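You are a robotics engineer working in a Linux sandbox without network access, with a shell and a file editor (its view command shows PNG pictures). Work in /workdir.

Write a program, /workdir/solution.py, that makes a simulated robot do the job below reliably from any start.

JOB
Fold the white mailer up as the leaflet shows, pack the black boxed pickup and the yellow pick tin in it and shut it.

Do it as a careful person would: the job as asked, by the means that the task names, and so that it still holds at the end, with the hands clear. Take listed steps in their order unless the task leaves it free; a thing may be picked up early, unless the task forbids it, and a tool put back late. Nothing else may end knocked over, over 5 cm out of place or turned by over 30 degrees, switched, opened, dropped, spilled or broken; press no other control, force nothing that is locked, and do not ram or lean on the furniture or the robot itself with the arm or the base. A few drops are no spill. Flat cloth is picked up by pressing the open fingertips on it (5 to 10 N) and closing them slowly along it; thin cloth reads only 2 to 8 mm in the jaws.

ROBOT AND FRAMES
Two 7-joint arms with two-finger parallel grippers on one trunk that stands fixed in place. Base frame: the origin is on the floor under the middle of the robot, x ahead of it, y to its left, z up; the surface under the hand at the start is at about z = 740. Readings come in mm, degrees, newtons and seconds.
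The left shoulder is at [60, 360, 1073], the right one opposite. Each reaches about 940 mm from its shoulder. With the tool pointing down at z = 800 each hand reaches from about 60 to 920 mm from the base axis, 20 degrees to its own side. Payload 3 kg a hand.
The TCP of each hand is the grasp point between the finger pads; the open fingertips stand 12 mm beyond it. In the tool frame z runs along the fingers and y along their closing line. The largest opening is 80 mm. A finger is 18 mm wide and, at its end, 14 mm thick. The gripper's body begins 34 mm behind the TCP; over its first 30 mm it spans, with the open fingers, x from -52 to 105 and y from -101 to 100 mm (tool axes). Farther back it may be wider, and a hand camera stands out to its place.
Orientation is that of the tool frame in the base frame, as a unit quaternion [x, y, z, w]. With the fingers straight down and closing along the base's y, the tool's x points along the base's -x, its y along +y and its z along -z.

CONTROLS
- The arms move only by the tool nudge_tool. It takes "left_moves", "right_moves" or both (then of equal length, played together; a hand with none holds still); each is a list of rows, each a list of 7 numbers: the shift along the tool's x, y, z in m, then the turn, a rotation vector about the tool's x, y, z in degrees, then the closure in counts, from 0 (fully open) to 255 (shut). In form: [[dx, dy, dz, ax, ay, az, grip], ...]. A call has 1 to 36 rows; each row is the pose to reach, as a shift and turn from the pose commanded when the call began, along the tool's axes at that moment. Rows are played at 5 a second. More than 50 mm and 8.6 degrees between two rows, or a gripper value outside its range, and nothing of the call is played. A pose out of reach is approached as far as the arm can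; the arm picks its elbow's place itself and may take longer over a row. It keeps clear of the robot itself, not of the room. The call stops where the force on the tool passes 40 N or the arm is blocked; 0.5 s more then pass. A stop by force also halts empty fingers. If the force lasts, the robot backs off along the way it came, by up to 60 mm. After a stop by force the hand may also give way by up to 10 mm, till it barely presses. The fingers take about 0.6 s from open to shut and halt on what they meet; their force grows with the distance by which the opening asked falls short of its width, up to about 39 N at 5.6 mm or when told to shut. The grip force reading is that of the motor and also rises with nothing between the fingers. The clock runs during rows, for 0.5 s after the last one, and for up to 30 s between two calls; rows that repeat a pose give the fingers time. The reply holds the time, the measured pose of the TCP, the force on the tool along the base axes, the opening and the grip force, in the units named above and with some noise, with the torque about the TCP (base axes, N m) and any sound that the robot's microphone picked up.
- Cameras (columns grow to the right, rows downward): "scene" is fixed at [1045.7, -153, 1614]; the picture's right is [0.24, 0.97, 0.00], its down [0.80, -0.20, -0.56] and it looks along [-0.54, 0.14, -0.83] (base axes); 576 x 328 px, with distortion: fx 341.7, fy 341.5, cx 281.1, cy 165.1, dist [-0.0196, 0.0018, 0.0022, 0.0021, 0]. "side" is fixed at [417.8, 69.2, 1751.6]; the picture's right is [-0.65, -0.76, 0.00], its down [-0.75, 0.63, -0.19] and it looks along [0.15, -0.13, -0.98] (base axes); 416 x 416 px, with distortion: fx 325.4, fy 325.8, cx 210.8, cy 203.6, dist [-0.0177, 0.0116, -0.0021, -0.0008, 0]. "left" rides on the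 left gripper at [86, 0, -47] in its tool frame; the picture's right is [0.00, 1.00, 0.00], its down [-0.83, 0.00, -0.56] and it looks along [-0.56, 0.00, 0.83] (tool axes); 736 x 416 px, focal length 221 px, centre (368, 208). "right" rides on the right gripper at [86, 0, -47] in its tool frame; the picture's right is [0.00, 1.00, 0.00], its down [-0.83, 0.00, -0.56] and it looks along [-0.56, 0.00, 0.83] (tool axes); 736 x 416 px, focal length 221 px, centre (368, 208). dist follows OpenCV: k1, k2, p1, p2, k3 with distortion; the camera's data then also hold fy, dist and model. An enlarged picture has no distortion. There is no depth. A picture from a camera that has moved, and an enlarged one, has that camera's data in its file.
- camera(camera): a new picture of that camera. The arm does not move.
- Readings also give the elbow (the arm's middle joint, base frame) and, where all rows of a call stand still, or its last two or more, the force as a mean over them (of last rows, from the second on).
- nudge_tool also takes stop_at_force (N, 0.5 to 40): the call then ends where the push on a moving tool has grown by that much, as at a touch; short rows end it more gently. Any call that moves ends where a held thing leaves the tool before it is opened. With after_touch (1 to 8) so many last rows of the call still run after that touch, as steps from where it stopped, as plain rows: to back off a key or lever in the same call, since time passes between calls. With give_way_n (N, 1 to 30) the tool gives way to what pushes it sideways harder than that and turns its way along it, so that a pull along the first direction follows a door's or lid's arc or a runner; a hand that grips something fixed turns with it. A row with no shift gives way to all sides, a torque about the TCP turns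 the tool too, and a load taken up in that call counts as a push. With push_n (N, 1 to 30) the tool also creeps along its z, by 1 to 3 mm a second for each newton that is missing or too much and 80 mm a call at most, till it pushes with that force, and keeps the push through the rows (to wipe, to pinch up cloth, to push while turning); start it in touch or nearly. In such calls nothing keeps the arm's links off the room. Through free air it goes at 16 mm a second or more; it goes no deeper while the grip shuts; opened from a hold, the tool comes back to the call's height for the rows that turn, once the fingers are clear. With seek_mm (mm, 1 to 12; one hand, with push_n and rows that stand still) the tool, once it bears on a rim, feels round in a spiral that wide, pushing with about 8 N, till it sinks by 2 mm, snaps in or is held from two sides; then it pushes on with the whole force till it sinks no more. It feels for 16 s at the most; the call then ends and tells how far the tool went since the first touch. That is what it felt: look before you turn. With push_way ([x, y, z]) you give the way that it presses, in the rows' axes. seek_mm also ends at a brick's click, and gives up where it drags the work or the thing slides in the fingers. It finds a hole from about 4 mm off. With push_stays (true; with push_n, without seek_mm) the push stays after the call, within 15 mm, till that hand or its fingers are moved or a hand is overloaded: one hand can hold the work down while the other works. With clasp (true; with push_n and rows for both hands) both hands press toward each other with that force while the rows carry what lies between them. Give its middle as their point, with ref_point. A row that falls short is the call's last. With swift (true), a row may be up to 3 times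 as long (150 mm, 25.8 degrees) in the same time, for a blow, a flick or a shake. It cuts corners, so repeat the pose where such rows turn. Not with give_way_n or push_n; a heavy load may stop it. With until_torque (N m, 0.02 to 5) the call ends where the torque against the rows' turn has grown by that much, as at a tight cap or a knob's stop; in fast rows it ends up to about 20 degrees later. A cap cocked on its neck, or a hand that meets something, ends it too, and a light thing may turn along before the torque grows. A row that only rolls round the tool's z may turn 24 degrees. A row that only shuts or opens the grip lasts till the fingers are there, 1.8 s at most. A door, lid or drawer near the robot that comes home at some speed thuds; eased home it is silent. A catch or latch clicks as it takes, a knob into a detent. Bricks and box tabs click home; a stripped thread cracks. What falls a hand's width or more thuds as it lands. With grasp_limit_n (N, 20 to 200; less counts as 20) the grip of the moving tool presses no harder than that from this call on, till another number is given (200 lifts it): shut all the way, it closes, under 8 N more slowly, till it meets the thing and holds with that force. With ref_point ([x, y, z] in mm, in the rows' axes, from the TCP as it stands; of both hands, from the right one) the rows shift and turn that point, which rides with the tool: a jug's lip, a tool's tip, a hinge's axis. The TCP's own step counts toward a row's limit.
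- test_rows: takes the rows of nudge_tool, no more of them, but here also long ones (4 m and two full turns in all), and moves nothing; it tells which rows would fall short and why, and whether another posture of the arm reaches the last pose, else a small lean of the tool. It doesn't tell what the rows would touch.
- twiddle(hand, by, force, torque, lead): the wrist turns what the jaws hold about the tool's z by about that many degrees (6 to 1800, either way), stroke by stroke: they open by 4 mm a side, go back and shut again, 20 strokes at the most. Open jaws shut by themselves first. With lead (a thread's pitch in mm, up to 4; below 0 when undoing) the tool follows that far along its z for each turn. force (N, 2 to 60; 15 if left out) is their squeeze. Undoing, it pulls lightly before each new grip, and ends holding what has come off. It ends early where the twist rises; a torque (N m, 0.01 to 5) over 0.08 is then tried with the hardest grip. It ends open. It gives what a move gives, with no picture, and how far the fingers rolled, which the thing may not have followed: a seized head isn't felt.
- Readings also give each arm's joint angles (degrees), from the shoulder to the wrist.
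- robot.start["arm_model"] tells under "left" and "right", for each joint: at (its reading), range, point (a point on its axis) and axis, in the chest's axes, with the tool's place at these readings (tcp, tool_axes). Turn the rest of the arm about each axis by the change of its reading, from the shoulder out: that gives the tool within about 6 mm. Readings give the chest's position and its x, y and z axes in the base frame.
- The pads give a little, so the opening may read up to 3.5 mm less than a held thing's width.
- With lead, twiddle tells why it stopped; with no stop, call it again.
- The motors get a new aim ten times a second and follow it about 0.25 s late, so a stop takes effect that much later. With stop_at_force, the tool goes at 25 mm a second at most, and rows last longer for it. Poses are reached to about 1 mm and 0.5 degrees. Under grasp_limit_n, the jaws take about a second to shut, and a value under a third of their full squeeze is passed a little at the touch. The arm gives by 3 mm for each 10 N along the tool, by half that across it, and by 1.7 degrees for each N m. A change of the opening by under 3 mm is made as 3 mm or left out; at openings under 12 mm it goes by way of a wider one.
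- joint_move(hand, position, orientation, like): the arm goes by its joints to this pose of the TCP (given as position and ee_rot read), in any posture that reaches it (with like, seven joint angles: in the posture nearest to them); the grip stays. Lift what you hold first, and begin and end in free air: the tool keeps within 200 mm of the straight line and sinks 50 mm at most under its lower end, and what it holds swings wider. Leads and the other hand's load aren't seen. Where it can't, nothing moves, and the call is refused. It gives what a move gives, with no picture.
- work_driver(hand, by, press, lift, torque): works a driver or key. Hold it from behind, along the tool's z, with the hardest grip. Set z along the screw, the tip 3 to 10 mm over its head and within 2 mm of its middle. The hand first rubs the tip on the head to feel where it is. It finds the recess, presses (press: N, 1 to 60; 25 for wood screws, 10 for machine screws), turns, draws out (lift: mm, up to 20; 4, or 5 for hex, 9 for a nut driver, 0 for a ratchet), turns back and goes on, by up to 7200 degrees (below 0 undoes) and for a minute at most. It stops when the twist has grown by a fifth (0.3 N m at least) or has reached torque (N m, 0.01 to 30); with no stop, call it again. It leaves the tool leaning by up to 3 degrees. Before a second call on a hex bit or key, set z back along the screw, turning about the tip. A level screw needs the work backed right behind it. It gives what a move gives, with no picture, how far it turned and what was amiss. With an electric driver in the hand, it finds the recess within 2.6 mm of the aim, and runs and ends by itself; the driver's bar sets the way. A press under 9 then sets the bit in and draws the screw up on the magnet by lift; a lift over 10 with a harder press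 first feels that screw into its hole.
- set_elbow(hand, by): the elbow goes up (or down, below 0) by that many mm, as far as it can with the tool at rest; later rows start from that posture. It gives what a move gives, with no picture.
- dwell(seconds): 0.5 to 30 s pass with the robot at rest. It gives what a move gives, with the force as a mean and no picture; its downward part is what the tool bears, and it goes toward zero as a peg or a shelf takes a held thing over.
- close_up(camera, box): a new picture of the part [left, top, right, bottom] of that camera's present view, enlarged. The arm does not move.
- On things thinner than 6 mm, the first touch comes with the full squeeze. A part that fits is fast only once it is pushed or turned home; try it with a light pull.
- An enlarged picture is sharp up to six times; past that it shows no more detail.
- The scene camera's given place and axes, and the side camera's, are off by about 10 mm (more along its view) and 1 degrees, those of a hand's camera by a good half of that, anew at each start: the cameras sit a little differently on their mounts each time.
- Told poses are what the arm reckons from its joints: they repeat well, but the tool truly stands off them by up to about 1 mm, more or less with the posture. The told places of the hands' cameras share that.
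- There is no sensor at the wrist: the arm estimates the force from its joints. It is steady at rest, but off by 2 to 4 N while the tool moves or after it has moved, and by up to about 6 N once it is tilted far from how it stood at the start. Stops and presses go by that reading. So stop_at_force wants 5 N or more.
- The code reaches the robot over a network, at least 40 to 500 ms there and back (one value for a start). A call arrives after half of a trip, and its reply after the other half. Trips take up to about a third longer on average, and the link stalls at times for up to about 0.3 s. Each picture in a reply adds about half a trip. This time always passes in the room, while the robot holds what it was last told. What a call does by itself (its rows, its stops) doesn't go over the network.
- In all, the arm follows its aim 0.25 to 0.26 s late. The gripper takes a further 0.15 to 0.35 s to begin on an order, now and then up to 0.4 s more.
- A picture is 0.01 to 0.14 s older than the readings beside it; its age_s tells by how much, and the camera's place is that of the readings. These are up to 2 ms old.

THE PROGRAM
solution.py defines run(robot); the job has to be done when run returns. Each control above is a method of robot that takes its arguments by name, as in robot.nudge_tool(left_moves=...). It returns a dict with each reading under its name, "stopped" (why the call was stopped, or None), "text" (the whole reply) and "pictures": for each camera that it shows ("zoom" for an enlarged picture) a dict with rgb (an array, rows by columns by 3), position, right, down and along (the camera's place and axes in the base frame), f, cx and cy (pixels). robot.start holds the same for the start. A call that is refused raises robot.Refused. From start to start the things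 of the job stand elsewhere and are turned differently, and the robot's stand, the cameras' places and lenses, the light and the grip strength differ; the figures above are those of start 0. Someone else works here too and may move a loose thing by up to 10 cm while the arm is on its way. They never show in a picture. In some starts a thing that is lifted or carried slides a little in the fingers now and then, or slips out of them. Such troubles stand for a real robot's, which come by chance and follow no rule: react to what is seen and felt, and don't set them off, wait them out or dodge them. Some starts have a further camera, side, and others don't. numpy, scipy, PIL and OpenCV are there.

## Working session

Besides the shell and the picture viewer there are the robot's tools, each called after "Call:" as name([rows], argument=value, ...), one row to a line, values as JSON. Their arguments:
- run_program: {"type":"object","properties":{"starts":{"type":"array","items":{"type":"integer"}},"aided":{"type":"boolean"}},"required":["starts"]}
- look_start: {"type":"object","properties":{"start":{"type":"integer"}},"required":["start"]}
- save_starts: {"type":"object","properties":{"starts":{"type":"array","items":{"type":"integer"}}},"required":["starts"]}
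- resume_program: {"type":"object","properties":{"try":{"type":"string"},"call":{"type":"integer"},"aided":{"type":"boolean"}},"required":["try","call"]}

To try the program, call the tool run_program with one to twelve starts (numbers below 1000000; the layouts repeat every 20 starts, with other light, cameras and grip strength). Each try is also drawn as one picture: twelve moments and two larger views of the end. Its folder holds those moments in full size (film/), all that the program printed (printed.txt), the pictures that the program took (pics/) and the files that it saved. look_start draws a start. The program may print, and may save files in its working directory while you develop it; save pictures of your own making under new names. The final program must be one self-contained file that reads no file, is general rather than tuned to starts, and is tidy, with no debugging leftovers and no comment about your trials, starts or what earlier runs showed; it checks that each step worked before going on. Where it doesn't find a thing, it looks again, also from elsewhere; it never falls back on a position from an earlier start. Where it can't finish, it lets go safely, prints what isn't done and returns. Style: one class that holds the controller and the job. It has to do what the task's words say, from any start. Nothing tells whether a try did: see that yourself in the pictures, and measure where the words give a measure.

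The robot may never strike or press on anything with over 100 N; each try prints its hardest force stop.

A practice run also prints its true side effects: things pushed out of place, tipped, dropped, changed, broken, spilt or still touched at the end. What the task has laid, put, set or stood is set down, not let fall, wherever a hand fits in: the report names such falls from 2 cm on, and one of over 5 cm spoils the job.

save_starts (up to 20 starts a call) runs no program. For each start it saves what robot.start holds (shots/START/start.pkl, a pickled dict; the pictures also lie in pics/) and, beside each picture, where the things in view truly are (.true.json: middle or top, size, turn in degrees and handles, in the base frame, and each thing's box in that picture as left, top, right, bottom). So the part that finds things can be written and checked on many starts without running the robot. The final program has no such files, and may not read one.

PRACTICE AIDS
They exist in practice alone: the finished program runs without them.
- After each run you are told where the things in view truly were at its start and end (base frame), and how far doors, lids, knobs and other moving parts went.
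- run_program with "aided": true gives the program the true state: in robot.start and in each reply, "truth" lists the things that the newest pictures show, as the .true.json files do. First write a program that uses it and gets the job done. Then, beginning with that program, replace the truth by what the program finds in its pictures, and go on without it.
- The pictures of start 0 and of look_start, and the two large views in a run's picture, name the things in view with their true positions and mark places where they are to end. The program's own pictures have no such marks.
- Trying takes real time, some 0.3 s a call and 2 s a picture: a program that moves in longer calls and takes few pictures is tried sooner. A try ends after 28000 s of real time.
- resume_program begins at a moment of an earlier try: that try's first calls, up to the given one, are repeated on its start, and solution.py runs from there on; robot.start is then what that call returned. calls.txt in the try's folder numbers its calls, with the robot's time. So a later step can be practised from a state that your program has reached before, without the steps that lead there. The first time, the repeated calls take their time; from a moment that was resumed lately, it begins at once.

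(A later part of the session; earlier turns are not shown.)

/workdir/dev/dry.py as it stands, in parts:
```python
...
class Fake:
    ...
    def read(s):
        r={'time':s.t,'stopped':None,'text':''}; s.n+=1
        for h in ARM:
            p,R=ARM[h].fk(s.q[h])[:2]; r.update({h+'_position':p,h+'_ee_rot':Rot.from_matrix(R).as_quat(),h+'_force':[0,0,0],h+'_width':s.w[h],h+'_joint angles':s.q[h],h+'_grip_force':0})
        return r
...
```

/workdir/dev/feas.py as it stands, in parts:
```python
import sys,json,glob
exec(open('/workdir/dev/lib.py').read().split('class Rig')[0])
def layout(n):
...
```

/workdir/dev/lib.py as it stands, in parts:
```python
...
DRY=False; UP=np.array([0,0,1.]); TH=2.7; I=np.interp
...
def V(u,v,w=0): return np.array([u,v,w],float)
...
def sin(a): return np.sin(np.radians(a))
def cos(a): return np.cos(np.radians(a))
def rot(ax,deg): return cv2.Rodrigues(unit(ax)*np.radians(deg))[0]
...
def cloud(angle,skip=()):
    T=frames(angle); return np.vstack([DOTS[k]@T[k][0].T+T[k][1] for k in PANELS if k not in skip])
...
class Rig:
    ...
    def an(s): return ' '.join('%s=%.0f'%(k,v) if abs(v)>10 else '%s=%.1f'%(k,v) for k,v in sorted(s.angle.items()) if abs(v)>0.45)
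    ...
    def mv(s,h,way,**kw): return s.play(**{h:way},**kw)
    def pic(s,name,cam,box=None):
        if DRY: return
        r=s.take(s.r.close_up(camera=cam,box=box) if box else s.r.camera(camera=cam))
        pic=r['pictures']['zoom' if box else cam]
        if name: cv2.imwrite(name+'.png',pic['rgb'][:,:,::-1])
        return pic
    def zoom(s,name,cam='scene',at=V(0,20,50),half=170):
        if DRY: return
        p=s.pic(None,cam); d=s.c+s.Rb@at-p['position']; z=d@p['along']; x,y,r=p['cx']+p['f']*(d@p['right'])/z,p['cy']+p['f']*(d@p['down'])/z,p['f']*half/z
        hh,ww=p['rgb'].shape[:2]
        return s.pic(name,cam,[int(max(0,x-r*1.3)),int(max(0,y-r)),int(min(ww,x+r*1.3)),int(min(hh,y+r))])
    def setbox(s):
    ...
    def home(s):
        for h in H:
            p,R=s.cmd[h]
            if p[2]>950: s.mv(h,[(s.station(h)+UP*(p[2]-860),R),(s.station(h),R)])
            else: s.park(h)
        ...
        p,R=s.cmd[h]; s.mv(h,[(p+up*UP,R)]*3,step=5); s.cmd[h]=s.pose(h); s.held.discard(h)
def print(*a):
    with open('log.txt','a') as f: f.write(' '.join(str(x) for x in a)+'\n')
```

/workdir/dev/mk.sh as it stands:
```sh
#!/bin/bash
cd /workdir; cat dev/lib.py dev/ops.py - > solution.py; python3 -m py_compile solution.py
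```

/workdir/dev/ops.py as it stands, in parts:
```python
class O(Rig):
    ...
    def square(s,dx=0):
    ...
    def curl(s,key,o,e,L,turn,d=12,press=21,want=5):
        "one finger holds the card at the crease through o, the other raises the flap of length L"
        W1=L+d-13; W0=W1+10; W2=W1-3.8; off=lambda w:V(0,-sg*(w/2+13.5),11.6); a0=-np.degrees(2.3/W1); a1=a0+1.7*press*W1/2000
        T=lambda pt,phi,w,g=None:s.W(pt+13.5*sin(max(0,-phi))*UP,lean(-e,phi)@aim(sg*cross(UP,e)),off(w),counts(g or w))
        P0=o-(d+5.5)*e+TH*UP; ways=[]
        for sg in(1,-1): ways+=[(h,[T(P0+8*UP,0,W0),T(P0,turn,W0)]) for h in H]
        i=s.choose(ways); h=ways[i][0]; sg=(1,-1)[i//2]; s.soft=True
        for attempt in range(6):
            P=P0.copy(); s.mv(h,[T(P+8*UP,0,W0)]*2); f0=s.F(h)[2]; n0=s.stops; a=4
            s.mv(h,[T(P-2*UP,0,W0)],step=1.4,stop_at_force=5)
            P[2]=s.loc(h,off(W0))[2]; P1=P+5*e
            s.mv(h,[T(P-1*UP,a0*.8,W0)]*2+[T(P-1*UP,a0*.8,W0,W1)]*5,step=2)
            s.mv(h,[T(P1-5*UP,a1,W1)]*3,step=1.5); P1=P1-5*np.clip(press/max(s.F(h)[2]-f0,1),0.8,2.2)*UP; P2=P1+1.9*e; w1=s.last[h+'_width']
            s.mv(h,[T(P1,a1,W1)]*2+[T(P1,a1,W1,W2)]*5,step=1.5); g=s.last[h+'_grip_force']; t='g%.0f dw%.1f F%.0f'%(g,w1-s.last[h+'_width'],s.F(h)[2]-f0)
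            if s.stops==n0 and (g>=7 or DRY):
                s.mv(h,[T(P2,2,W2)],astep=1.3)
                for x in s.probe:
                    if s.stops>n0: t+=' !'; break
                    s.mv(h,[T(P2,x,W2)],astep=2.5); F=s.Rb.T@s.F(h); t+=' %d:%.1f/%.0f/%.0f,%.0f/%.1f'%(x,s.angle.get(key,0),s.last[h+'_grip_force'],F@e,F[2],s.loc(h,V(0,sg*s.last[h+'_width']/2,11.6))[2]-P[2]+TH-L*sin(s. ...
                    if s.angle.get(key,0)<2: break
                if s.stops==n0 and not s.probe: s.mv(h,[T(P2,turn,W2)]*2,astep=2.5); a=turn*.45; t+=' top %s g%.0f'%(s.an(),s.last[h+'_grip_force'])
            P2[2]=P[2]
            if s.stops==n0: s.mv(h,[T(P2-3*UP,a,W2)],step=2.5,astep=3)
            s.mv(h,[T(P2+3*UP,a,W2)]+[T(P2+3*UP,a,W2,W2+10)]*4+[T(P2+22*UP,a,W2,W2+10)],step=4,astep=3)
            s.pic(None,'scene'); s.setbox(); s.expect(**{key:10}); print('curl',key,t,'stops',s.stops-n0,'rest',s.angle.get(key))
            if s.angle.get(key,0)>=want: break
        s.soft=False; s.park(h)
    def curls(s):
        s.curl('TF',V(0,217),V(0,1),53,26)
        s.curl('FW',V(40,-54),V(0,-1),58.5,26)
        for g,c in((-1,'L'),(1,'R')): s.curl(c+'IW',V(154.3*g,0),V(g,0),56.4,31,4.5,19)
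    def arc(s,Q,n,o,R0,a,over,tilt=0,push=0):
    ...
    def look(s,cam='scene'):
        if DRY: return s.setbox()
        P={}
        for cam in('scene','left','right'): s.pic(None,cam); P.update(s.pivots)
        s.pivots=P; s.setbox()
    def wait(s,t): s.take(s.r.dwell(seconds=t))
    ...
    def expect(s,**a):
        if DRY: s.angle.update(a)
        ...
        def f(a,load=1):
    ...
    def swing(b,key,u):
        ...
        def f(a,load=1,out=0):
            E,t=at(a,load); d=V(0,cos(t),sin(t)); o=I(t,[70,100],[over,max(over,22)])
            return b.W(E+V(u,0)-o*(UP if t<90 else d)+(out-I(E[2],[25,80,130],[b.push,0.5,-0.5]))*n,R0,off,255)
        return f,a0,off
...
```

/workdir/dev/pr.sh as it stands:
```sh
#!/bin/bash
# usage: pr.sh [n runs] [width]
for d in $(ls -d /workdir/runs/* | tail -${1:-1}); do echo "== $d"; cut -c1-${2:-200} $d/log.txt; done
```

```bash
cd /workdir; sh dev/pr.sh 1 240 | grep -v '^enter'
```

```text
== /workdir/runs/068_start6
LIW=10 RIW=10 TF=9.5
# front1
press [-34.7 -72.3   3.6] F [-1.8 -3.5 13.9] LIW=10 RIW=10 TF=9.5 | H-2 | d [-0. -0.  2.] -90.0 
in [ 31.  268.6   3. ] F [-0.1  3.9 -0.5] LIW=10 RIW=10 TF=10.0 | H14 | d [-0. -0.  2.] -90.0 
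arc7 [ 29.7 252.4  85.6] F [-0.5  0.2 -1.3] BW=7.2 FW=5.8 LIW=10 LOW=1.0 RIW=10 ROW=0.9 TF=15 lid=7.2 | H14 | d [-0. -0.  7.] -90.0 6
arc25 [ 30.  187.6 197.5] F [-1.2 -1.2 -1.9] BW=-1.5 FW=1.4 LIW=10 RIW=10 TF=15 lid=-1.5 | H13 | d [1. 1. 3.] -90.0 1
arc48 [ 29.5  96.6 267.8] F [-0.6 -0.6 -1.3] BW=-1.5 FW=1.4 LIW=10 RIW=10 TF=15 lid=-1.5 | H13 | d [1. 1. 3.] -90.0 1
arc16 [ 30.  254.6 100.1] F [-0.4 -1.2  0. ] BW=-1.5 FW=1.4 LIW=10 RIW=10 TF=10 lid=-1.4 | H13 | d [1. 1. 3.] -90.0 1
# side_hold
press [-187.5    0.     3.3] F [-2.5 -5.4 16.5] FW=2.6 LIW=4.0 LOW=-0.6 LWT=-3.6 RIW=10 TF=10 lid=-0.7 | H-1 | d [ 1. -0.  2.] -90.0 
# back2
in [-29.9 267.3   2.4] F [-0.4  2.2 -0.3] FW=2.6 LIW=4.0 LOW=-0.7 LWT=-3.6 RIW=10 TF=11 | H17 | d [ 1. -1.  2.] -90.0 
arc8 [-30.  258.   54.7] F [-0.4  0.8 -1.9] BW=7.9 FW=2.6 LIW=4.5 LOW=-1.5 LWT=-3.5 RIW=10 TF=14 lid=7.4 | H14 | d [ 2. -1.  2.] -90.0 
arc25 [-29.9 222.2 123.7] F [ 0.8  0.6 -1.1] BW=23 FW=2.6 LIW=4.5 LOW=-1.6 LWT=-3.2 RIW=10 TF=18 lid=14 | H14 | d [ 2. -1.  3.] -90.0 
arc90 [-30.1  21.4 191. ] F [-2.   0.9 -0.6] BW=85 FW=2.6 LIW=3.3 LWT=-3.7 RIW=10 TF=15 lid=18 | H14 | d [ 2. -1.  2.] -90.0 
arc138 [ -30.4 -108.4  104.6] F [-1.2  0.   1.2] BW=135 FW=2.6 LBE=-0.5 LIW=3.4 LWT=-3.7 RIW=10 TF=14 lid=16 | H16 | d [ 2. -1.  2.] -90.0 
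arc62 [-29.9 150.4 187. ] F [-0.4 -1.7 -1. ] BW=79 FW=2.6 LBE=-0.5 LIW=3.4 LWT=-3.7 RIW=10 TF=12 lid=7.6 | H13 | d [ 2. -1.  2.] -90.0 
# front2
```

```bash
cd /workdir
python3 - <<'EOF'
s=open('/workdir/dev/ops.py').read()
s=s.replace("""        W1=L+d-13; W0""","""        L=L*cos(s.angle.get(key,0)); W1=L+d-13; W0""")
s=s.replace("s.mv(h,[T(P2,turn,W2)]*2,astep=2.5); a=turn*.45;","s.mv(h,[T(P2,turn,W2)]*2,astep=2.5); s.wait(5); a=turn*.45;")
s=s.replace("s.pic(None,'scene'); s.setbox(); s.expect(**{key:10})","s.look(); s.expect(**{key:s.angle.get(key,0)*.6+14})")
s=s.replace("""        s.curl('FW',V(40,-54),V(0,-1),58.5,26)
""","""        s.curl('TF',V(0,217),V(0,1),53,28,12,17,18)
""")
s=s.replace("I(E[2],[25,80,130],[b.push,0.5,-0.5])","I(E[2],[25,80,130],[b.push,0.5,-0.5] if key=='BW' else [b.push,2,2])")
open('/workdir/dev/ops.py','w').write(s)
EOF
sh dev/mk.sh <<'EOF'
def run(robot):
    b=O(robot); b.look(); hh='left'; print(b.an())
    if DRY: b.home(); b.square(10)
    b.curls()
    for f,hh in((b.front1,'left'),(b.side_hold,'left'),(b.back2,'left'),(b.front2,'left'),(b.ears,'left'),(b.park,'left'),(b.hold2,'right'),(b.ears,'right'),(b.park,'right'),(b.roll,'left'),(b.roll,'right')): print('#',f.__name__); f(hh)
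    b.look(); print(b.an()); b.zoom('end')
EOF
Q=xx N=3 python3 dev/dry.py 6 | grep -v '^ *#'; sed -n 10,16p runs/060_start6/calls.txt
```

```text
6 t=58 calls=21 
   FAIL too low -10.7 1
10 29.1 s nudge_tool
11 31.8 s nudge_tool
12 34.6 s nudge_tool
13 34.7 s camera
14 38.0 s joint_move
15 42.0 s nudge_tool
16 43.0 s nudge_tool
```

Call:
resume_program(try="060_start6", call=13, aided=true)

```text
start 6: the program crashed; ended at 43 s after 5 calls; force stops 1, the hardest at 43 N; side effects: none; picture: runs/069_start6/film.png
truly, at the start (base frame, mm): white mailer middle [446.0, -60.0, 741.0], turned -70.0 degrees; black boxed pickup middle [505.0, 352.0, 749.0], turned -18.0 degrees; white mailer inside top [450.0, -59.0, 743.0], turned -70.0 degrees; yellow pick tin middle [467.0, -352.0, 748.0], turned -100.0 degrees; white mailer right inner wall middle [510.0, -232.0, 741.0], turned to 0.0 degrees (shut 90.0, open 0.0); white mailer right wall top middle [498.0, -202.0, 741.0], turned to 0.0 degrees (shut 90.0, open 0.0); white mailer left lid wing middle [568.0, 89.0, 741.0], turned to 0.0 degrees (shut 90.0, open 0.0); white mailer right outer wall middle [487.0, -171.0, 741.0], turned to -0.0 degrees (shut 90.0, open 0.0); white mailer right back ear middle [561.0, -134.0, 741.0], turned to 0.0 degrees (shut 90.0, open 0.0); white mailer left back ear middle [486.0, 70.0, 741.0], turned to 0.0 degrees (shut 90.0, open 0.0); white mailer right front ear middle [407.0, -191.0, 741.0], turned to -0.0 degrees (shut 90.0, open 0.0); white mailer lid middle [602.0, -3.0, 741.0], turned to -0.0 degrees (shut 90.0, open 0.0); white mailer tuck flap middle [675.0, 24.0, 741.0], turned to -0.0 degrees (shut 90.0, open 0.0); white mailer right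 lid wing middle [636.0, -96.0, 741.0], turned to 0.0 degrees (shut 90.0, open 0.0); white mailer back wall middle [525.0, -31.0, 741.0], turned to -0.0 degrees (shut 90.0, open 0.0); white mailer left outer wall middle [406.0, 50.0, 741.0], turned to -0.0 degrees (shut 90.0, open 0.0)
truly, at the end (base frame, mm): white mailer middle [429.0, -24.0, 742.0], turned -89.0 degrees; black boxed pickup middle [505.0, 352.0, 749.0], turned -18.0 degrees; white mailer inside top [433.0, -24.0, 743.0], turned -89.0 degrees; yellow pick tin middle [467.0, -352.0, 748.0], turned -100.0 degrees; white mailer tuck flap middle [673.0, -20.0, 742.0], turned to 0.0 degrees (shut 90.0, open 0.0); white mailer lid middle [594.0, -21.0, 742.0], turned to 0.0 degrees (shut 90.0, open 0.0); white mailer left lid wing middle [593.0, 78.0, 742.0], turned to 0.0 degrees (shut 90.0, open 0.0); white mailer right lid wing middle [596.0, -119.0, 742.0], turned to 0.0 degrees (shut 90.0, open 0.0); mailer leaflet middle [835.0, -52.0, 873.0], turned -85.0 degrees; white mailer back wall middle [513.0, -22.0, 742.0], turned to -0.0 degrees (shut 90.0, open 0.0); white mailer left back ear middle [509.0, 86.0, 742.0], turned to 0.0 degrees (shut 90.0, open 0.0); white mailer right back ear middle [513.0, -131.0, 742.0], turned to 0.0 degrees (shut 90.0, open 0.0); white mailer left inner wall middle [426.0, 159.0, 742.0], turned to 0.1 degrees (shut 90.0, open 0.0); white mailer left wall top middle [426.0, 127.0, 742.0], turned to -0.1 degrees (shut 90.0, open 0.0); white mailer left outer wall middle [427.0, 94.0, 742.0], turned to 0.0 degrees (shut 90.0, open 0.0); white mailer right outer wall middle [431.0, -142.0, 742.0], turned to 0.0 degrees (shut 90.0, open 0.0)
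truly, parts that move: white mailer right inner wall turns from 90 (shut) to 0 (open) degrees: 0 at the start, 0 to 0.1 on the way, 0 at the end; white mailer right wall top turns from 90 (shut) to 0 (open) degrees: 0 at the start, 0 to 0 on the way, -0 at the end; white mailer left lid wing turns from 90 (shut) to 0 (open) degrees: 0 at the start, 0 to 0 on the way, 0 at the end; white mailer right outer wall turns from 90 (shut) to 0 (open) degrees: -0 at the start, -0 to -0 on the way, 0 at the end; white mailer right back ear turns from 90 (shut) to 0 (open) degrees: 0 at the start, 0 to 0 on the way, 0 at the end; white mailer left back ear turns from 90 (shut) to 0 (open) degrees: 0 at the start, 0 to 0 on the way, 0 at the end; white mailer right front ear turns from 90 (shut) to 0 (open) degrees: -0 at the start, -0 to -0 on the way, 0 at the end; white mailer lid turns from 90 (shut) to 0 (open) degrees: -0 at the start, -0 to -0 on the way, 0 at the end
Traceback (most recent call last):
  File "solution.py", line 501, in run
    b.curls()
    ~~~~~~~^^
  File "solution.py", line 365, in curls
    s.curl('TF',V(0,217),V(0,1),53,26)
    ~~~~~~^^^^^^^^^^^^^^^^^^^^^^^^^^^^
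  File "solution.py", line 343, in curl
    i=s.choose(ways); h=ways[i][0]; sg=(1,-1)[i//2]; s.soft=True
  File "solution.py", line 286, in choose
    s.cmd[h]=(way[-1],R); s.mv(h,[(x,R,g) for x in way[-2::-1]+[p]])
                          ~~~~^^^^^^^^^^^^^^^^^^^^^^^^^^^^^^^^^^^^^^
  File "solution.py", line 210, in mv
    def mv(s,h,way,**kw): return s.play(**{h:way},**kw)
                                 ~~~~~~^^^^^^^^^^^^^^^^
  File "solution.py", line 206, in play
    if not kw.get('stop_at_force') and not s.soft: raise RuntimeError('stop')
                                                   ^^^^^^^^^^^^^^^^^^^^^^^^^^
RuntimeError: stop
```

```bash
cd /workdir; sh dev/pr.sh 1 240 | grep -v '^enter'
```

```text
== /workdir/runs/069_start6

STOP stopped in row 13 (right hand): the force on the tool passed its limit at 43 N (the readings are from after th
```

```bash
cd /workdir; ls runs/069_start6/film runs/069_start6/pics; python3 - <<'EOF'
import json,glob
for n in range(20):
    seen=0
    for f in glob.glob(f'/workdir/shots/{n}/pics/*.true.json'):
        for t in json.load(open(f))['things']:
            if 'leaflet' in t['name'] and not seen: print(n,t); seen=1
EOF
```

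```text
runs/069_start6/film:
00_0s.png
01_9s.png
02_15s.png
03_15s.png
04_21s.png
05_27s.png
06_35s.png
07_35s.png
08_35s.png
09_35s.png
10_43s.png
11_43s.png

runs/069_start6/pics:
019_scene.json
019_scene.png
020_scene.json
020_scene.png
021_left.json
021_left.png
022_right.json
022_right.png
3 {'name': 'mailer leaflet', 'centre': [770.0, -69.0, 873.0], 'size': [420.0, 193.0, 265.0], 'yaw': -79.0, 'tilt': 0, 'foot_top_z': [740.0, 1005.0], 'box': [-5, -13, 150, 206]}
4 {'name': 'mailer leaflet', 'centre': [739.0, -20.0, 873.0], 'size': [420.0, 193.0, 265.0], 'yaw': -97.0, 'tilt': 0, 'foot_top_z': [740.0, 1005.0], 'box': [169, 11, 349, 159]}
10 {'name': 'mailer leaflet', 'centre': [736.0, -120.0, 873.0], 'size': [420.0, 193.0, 265.0], 'yaw': -92.0, 'tilt': 0, 'foot_top_z': [740.0, 1005.0], 'box': [279, 109, 427, 301]}
11 {'name': 'mailer leaflet', 'centre': [802.0, -84.0, 873.0], 'size': [420.0, 193.0, 265.0], 'yaw': -99.0, 'tilt': 0, 'foot_top_z': [740.0, 1005.0], 'box': [23, -12, 215, 136]}
12 {'name': 'mailer leaflet', 'centre': [786.0, -196.0, 873.0], 'size': [420.0, 193.0, 265.0], 'yaw': -92.0, 'tilt': 0, 'foot_top_z': [740.0, 1005.0], 'box': [25, 49, 170, 210]}
13 {'name': 'mailer leaflet', 'centre': [803.0, -56.0, 873.0], 'size': [420.0, 193.0, 265.0], 'yaw': -90.0, 'tilt': 0, 'foot_top_z': [740.0, 1005.0], 'box': [-5, 17, 155, 226]}
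18 {'name': 'mailer leaflet', 'centre': [739.0, -80.0, 873.0], 'size': [420.0, 193.0, 265.0], 'yaw': -84.0, 'tilt': 0, 'foot_top_z': [740.0, 1005.0], 'box': [63, 3, 228, 160]}
```

View /workdir/runs/069_start6/film.png

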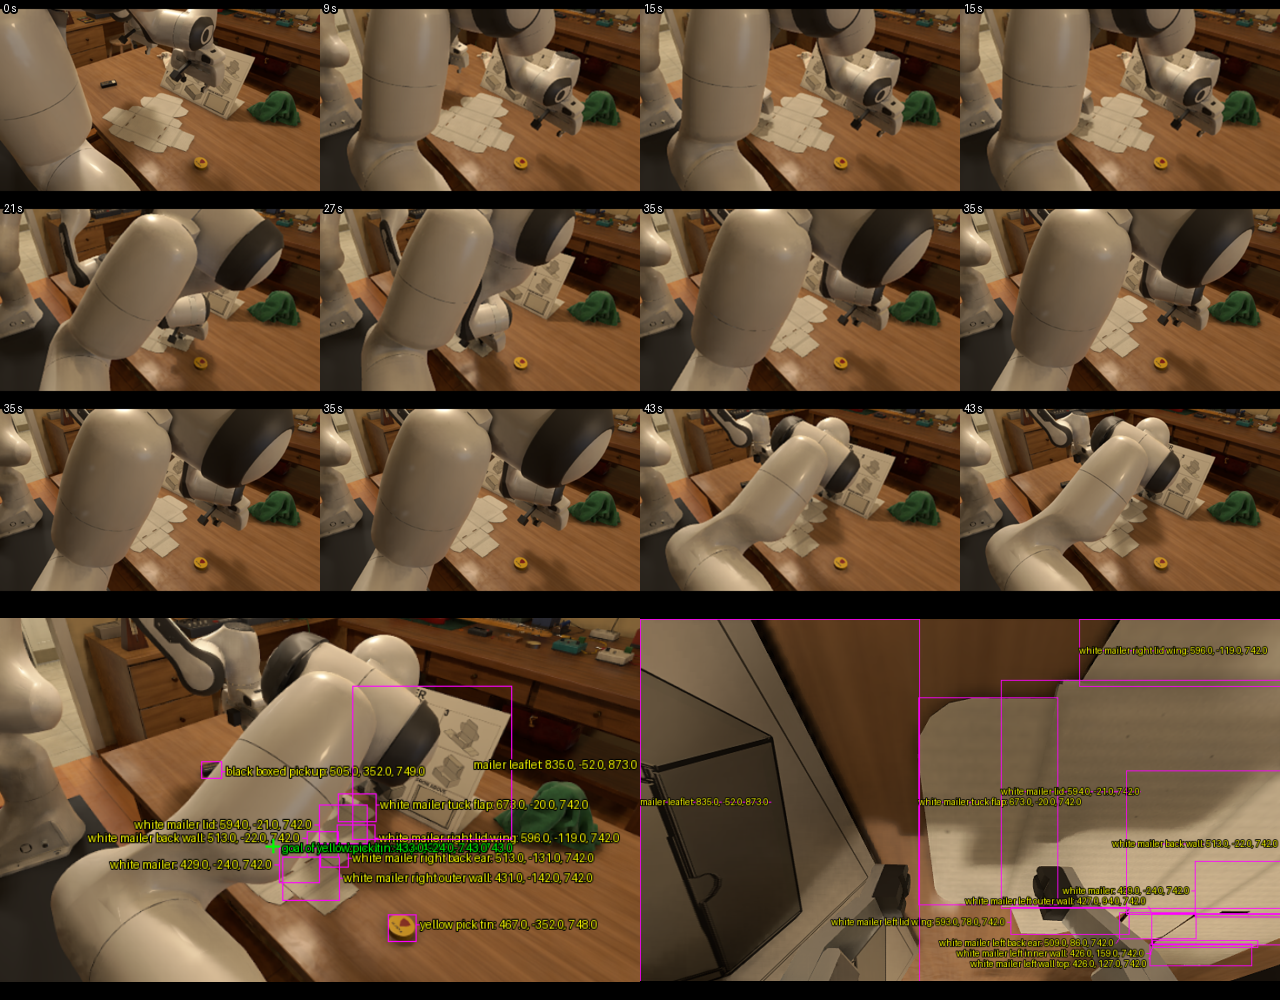

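```bash
cd /workdir
cat > dev/room.py <<'EOF'
import json,glob
exec(open('/workdir/dev/lib.py').read().replace('def print','def print2'))
X=cloud({})
for n in range(20):
    T={t['name']:t for f in glob.glob(f'/workdir/shots/{n}/pics/*.true.json') for t in json.load(open(f))['things']}
    m=T['white mailer']; Y=X@rot(UP,m['yaw']).T+m['centre']; near,far=Y[:,0].min(),Y[:,0].max()
    if n==6: T['mailer leaflet']={'centre':[835,-52,873],'yaw':-85}
    s=''
    if 'mailer leaflet' in T:
        l=T['mailer leaflet']; a=l['yaw']+90; nn=V(cos(a),sin(a)); d=nn@l['centre']-96.5
        s='foot@y0 %.0f foot@-60 %.0f gap %.0f y %d yaw %d'%((d)/nn[0],(d+60*nn[1])/nn[0],d-(Y@nn).max(),l['centre'][1],a)
    print(n,m['centre'][:2],m['yaw'],'near %.0f far %.0f len %.0f'%(near,far,far-near),s,[T[k]['centre'][:2] for k in('black boxed pickup','yellow pick tin') if k in T])
EOF
python3 dev/room.py
```

```text
0 [512.0, 15.0] -53.0 near 347 far 761 len 414  [[607.0, 293.0], [607.0, -341.0]]
1 [405.0, 94.0] -86.0 near 287 far 678 len 391  [[483.0, 349.0], [458.0, -303.0]]
2 [485.0, -51.0] -118.0 near 337 far 749 len 411  [[504.0, 280.0], [509.0, -360.0]]
3 [376.0, -20.0] -103.0 near 245 far 650 len 405 foot@y0 658 foot@-60 670 gap 13 y -69 yaw 11 [[437.0, 246.0], [441.0, -388.0]]
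4 [379.0, 7.0] -36.0 near 180 far 595 len 415 foot@y0 644 foot@-60 637 gap 56 y -20 yaw -7 [[352.0, 351.0], [411.0, -299.0]]
5 [566.0, 23.0] -38.0 near 370 far 785 len 414  [[580.0, 334.0], [566.0, -330.0]]
6 [446.0, -60.0] -70.0 near 306 far 717 len 411 foot@y0 734 foot@-60 739 gap 19 y -52 yaw 5 [[505.0, 352.0], [467.0, -352.0]]
7 [429.0, -197.0] -81.0 near 304 far 703 len 399  [[462.0, 218.0], [499.0, -472.0]]
8 [393.0, -78.0] -94.0 near 275 far 666 len 391  [[467.0, 215.0], [498.0, -447.0]]
9 [553.0, 79.0] -104.0 near 421 far 826 len 406  [[640.0, 369.0], [644.0, -305.0]]
10 [365.0, -65.0] -88.0 near 250 far 636 len 387 foot@y0 644 foot@-60 642 gap 4 y -120 yaw -2 [[401.0, 262.0], [391.0, -375.0]]
11 [396.0, -25.0] -103.0 near 265 far 670 len 405 foot@y0 718 foot@-60 708 gap 41 y -84 yaw -9 [[451.0, 261.0], [401.0, -395.0]]
12 [326.0, -136.0] -96.0 near 205 far 599 len 394 foot@y0 696 foot@-60 694 gap 93 y -196 yaw -2 [[449.0, 159.0], [429.0, -505.0]]
13 [387.0, -48.0] -63.0 near 240 far 652 len 412 foot@y0 706 foot@-60 706 gap 55 y -56 yaw 0 [[454.0, 294.0], [404.0, -318.0]]
14 [383.0, -221.0] -79.0 near 255 far 657 len 402  [[414.0, 122.0], [399.0, -518.0]]
15 [457.0, 7.0] -136.0 near 272 far 686 len 414  [[451.0, 298.0], [465.0, -324.0]]
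16 [385.0, -114.0] -100.0 near 259 far 659 len 401  [[455.0, 170.0], [431.0, -429.0]]
17 [438.0, 10.0] -70.0 near 298 far 709 len 411  [[510.0, 244.0], [519.0, -376.0]]
18 [327.0, -69.0] -102.0 near 198 far 601 len 403 foot@y0 634 foot@-60 640 gap 40 y -80 yaw 6 [[364.0, 270.0], [400.0, -388.0]]
19 [363.0, -113.0] -58.0 near 210 far 621 len 411  [[371.0, 181.0], [359.0, -425.0]]
```

```bash
cd /workdir; ls dev; wc -l dev/*.py
```

```text
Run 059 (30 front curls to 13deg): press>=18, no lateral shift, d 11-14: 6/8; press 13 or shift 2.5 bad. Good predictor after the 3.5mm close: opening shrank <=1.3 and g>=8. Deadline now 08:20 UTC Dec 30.
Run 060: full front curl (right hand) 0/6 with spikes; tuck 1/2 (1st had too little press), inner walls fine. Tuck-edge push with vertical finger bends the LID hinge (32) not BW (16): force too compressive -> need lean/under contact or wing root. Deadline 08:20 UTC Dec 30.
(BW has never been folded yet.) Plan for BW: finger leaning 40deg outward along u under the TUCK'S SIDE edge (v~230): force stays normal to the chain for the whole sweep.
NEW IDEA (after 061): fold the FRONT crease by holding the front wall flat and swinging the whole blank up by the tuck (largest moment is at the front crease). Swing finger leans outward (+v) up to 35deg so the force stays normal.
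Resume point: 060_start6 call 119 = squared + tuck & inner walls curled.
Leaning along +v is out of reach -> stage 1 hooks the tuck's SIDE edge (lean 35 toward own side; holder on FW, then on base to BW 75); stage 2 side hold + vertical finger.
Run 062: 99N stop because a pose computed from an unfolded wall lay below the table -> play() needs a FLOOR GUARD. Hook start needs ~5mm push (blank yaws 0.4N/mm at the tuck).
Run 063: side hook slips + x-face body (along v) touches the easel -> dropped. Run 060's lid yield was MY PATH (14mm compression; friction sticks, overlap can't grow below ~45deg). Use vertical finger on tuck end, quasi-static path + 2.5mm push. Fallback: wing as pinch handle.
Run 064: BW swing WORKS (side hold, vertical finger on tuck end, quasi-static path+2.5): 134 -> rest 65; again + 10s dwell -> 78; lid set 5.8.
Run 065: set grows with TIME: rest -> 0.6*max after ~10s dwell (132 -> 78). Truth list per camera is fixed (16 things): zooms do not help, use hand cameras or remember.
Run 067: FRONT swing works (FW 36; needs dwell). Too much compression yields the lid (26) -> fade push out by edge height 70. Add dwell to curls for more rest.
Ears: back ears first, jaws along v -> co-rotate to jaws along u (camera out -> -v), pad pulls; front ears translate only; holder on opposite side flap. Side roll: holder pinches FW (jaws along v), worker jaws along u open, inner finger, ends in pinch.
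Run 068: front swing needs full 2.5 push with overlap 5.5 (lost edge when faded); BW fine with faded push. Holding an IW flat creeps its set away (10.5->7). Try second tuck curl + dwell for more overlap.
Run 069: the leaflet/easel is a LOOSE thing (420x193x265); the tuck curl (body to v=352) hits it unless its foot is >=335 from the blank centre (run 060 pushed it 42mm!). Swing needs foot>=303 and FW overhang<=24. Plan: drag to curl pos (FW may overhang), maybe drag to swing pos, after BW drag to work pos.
arms.pkl
base.py
cam.py
dry.py
drysum.py
feas.py
fitk.py
glitch.py
keep.py
keep2.py
kin.py
lib.py
mk.sh
nulls.py
ops.py
pr.sh
rect.py
room.py
  159 dev/base.py
   11 dev/cam.py
   29 dev/dry.py
   12 dev/drysum.py
   38 dev/feas.py
   18 dev/fitk.py
   29 dev/glitch.py
   31 dev/keep.py
   23 dev/keep2.py
   17 dev/kin.py
  301 dev/lib.py
   23 dev/nulls.py
  196 dev/ops.py
   23 dev/rect.py
   12 dev/room.py
  922 total
```

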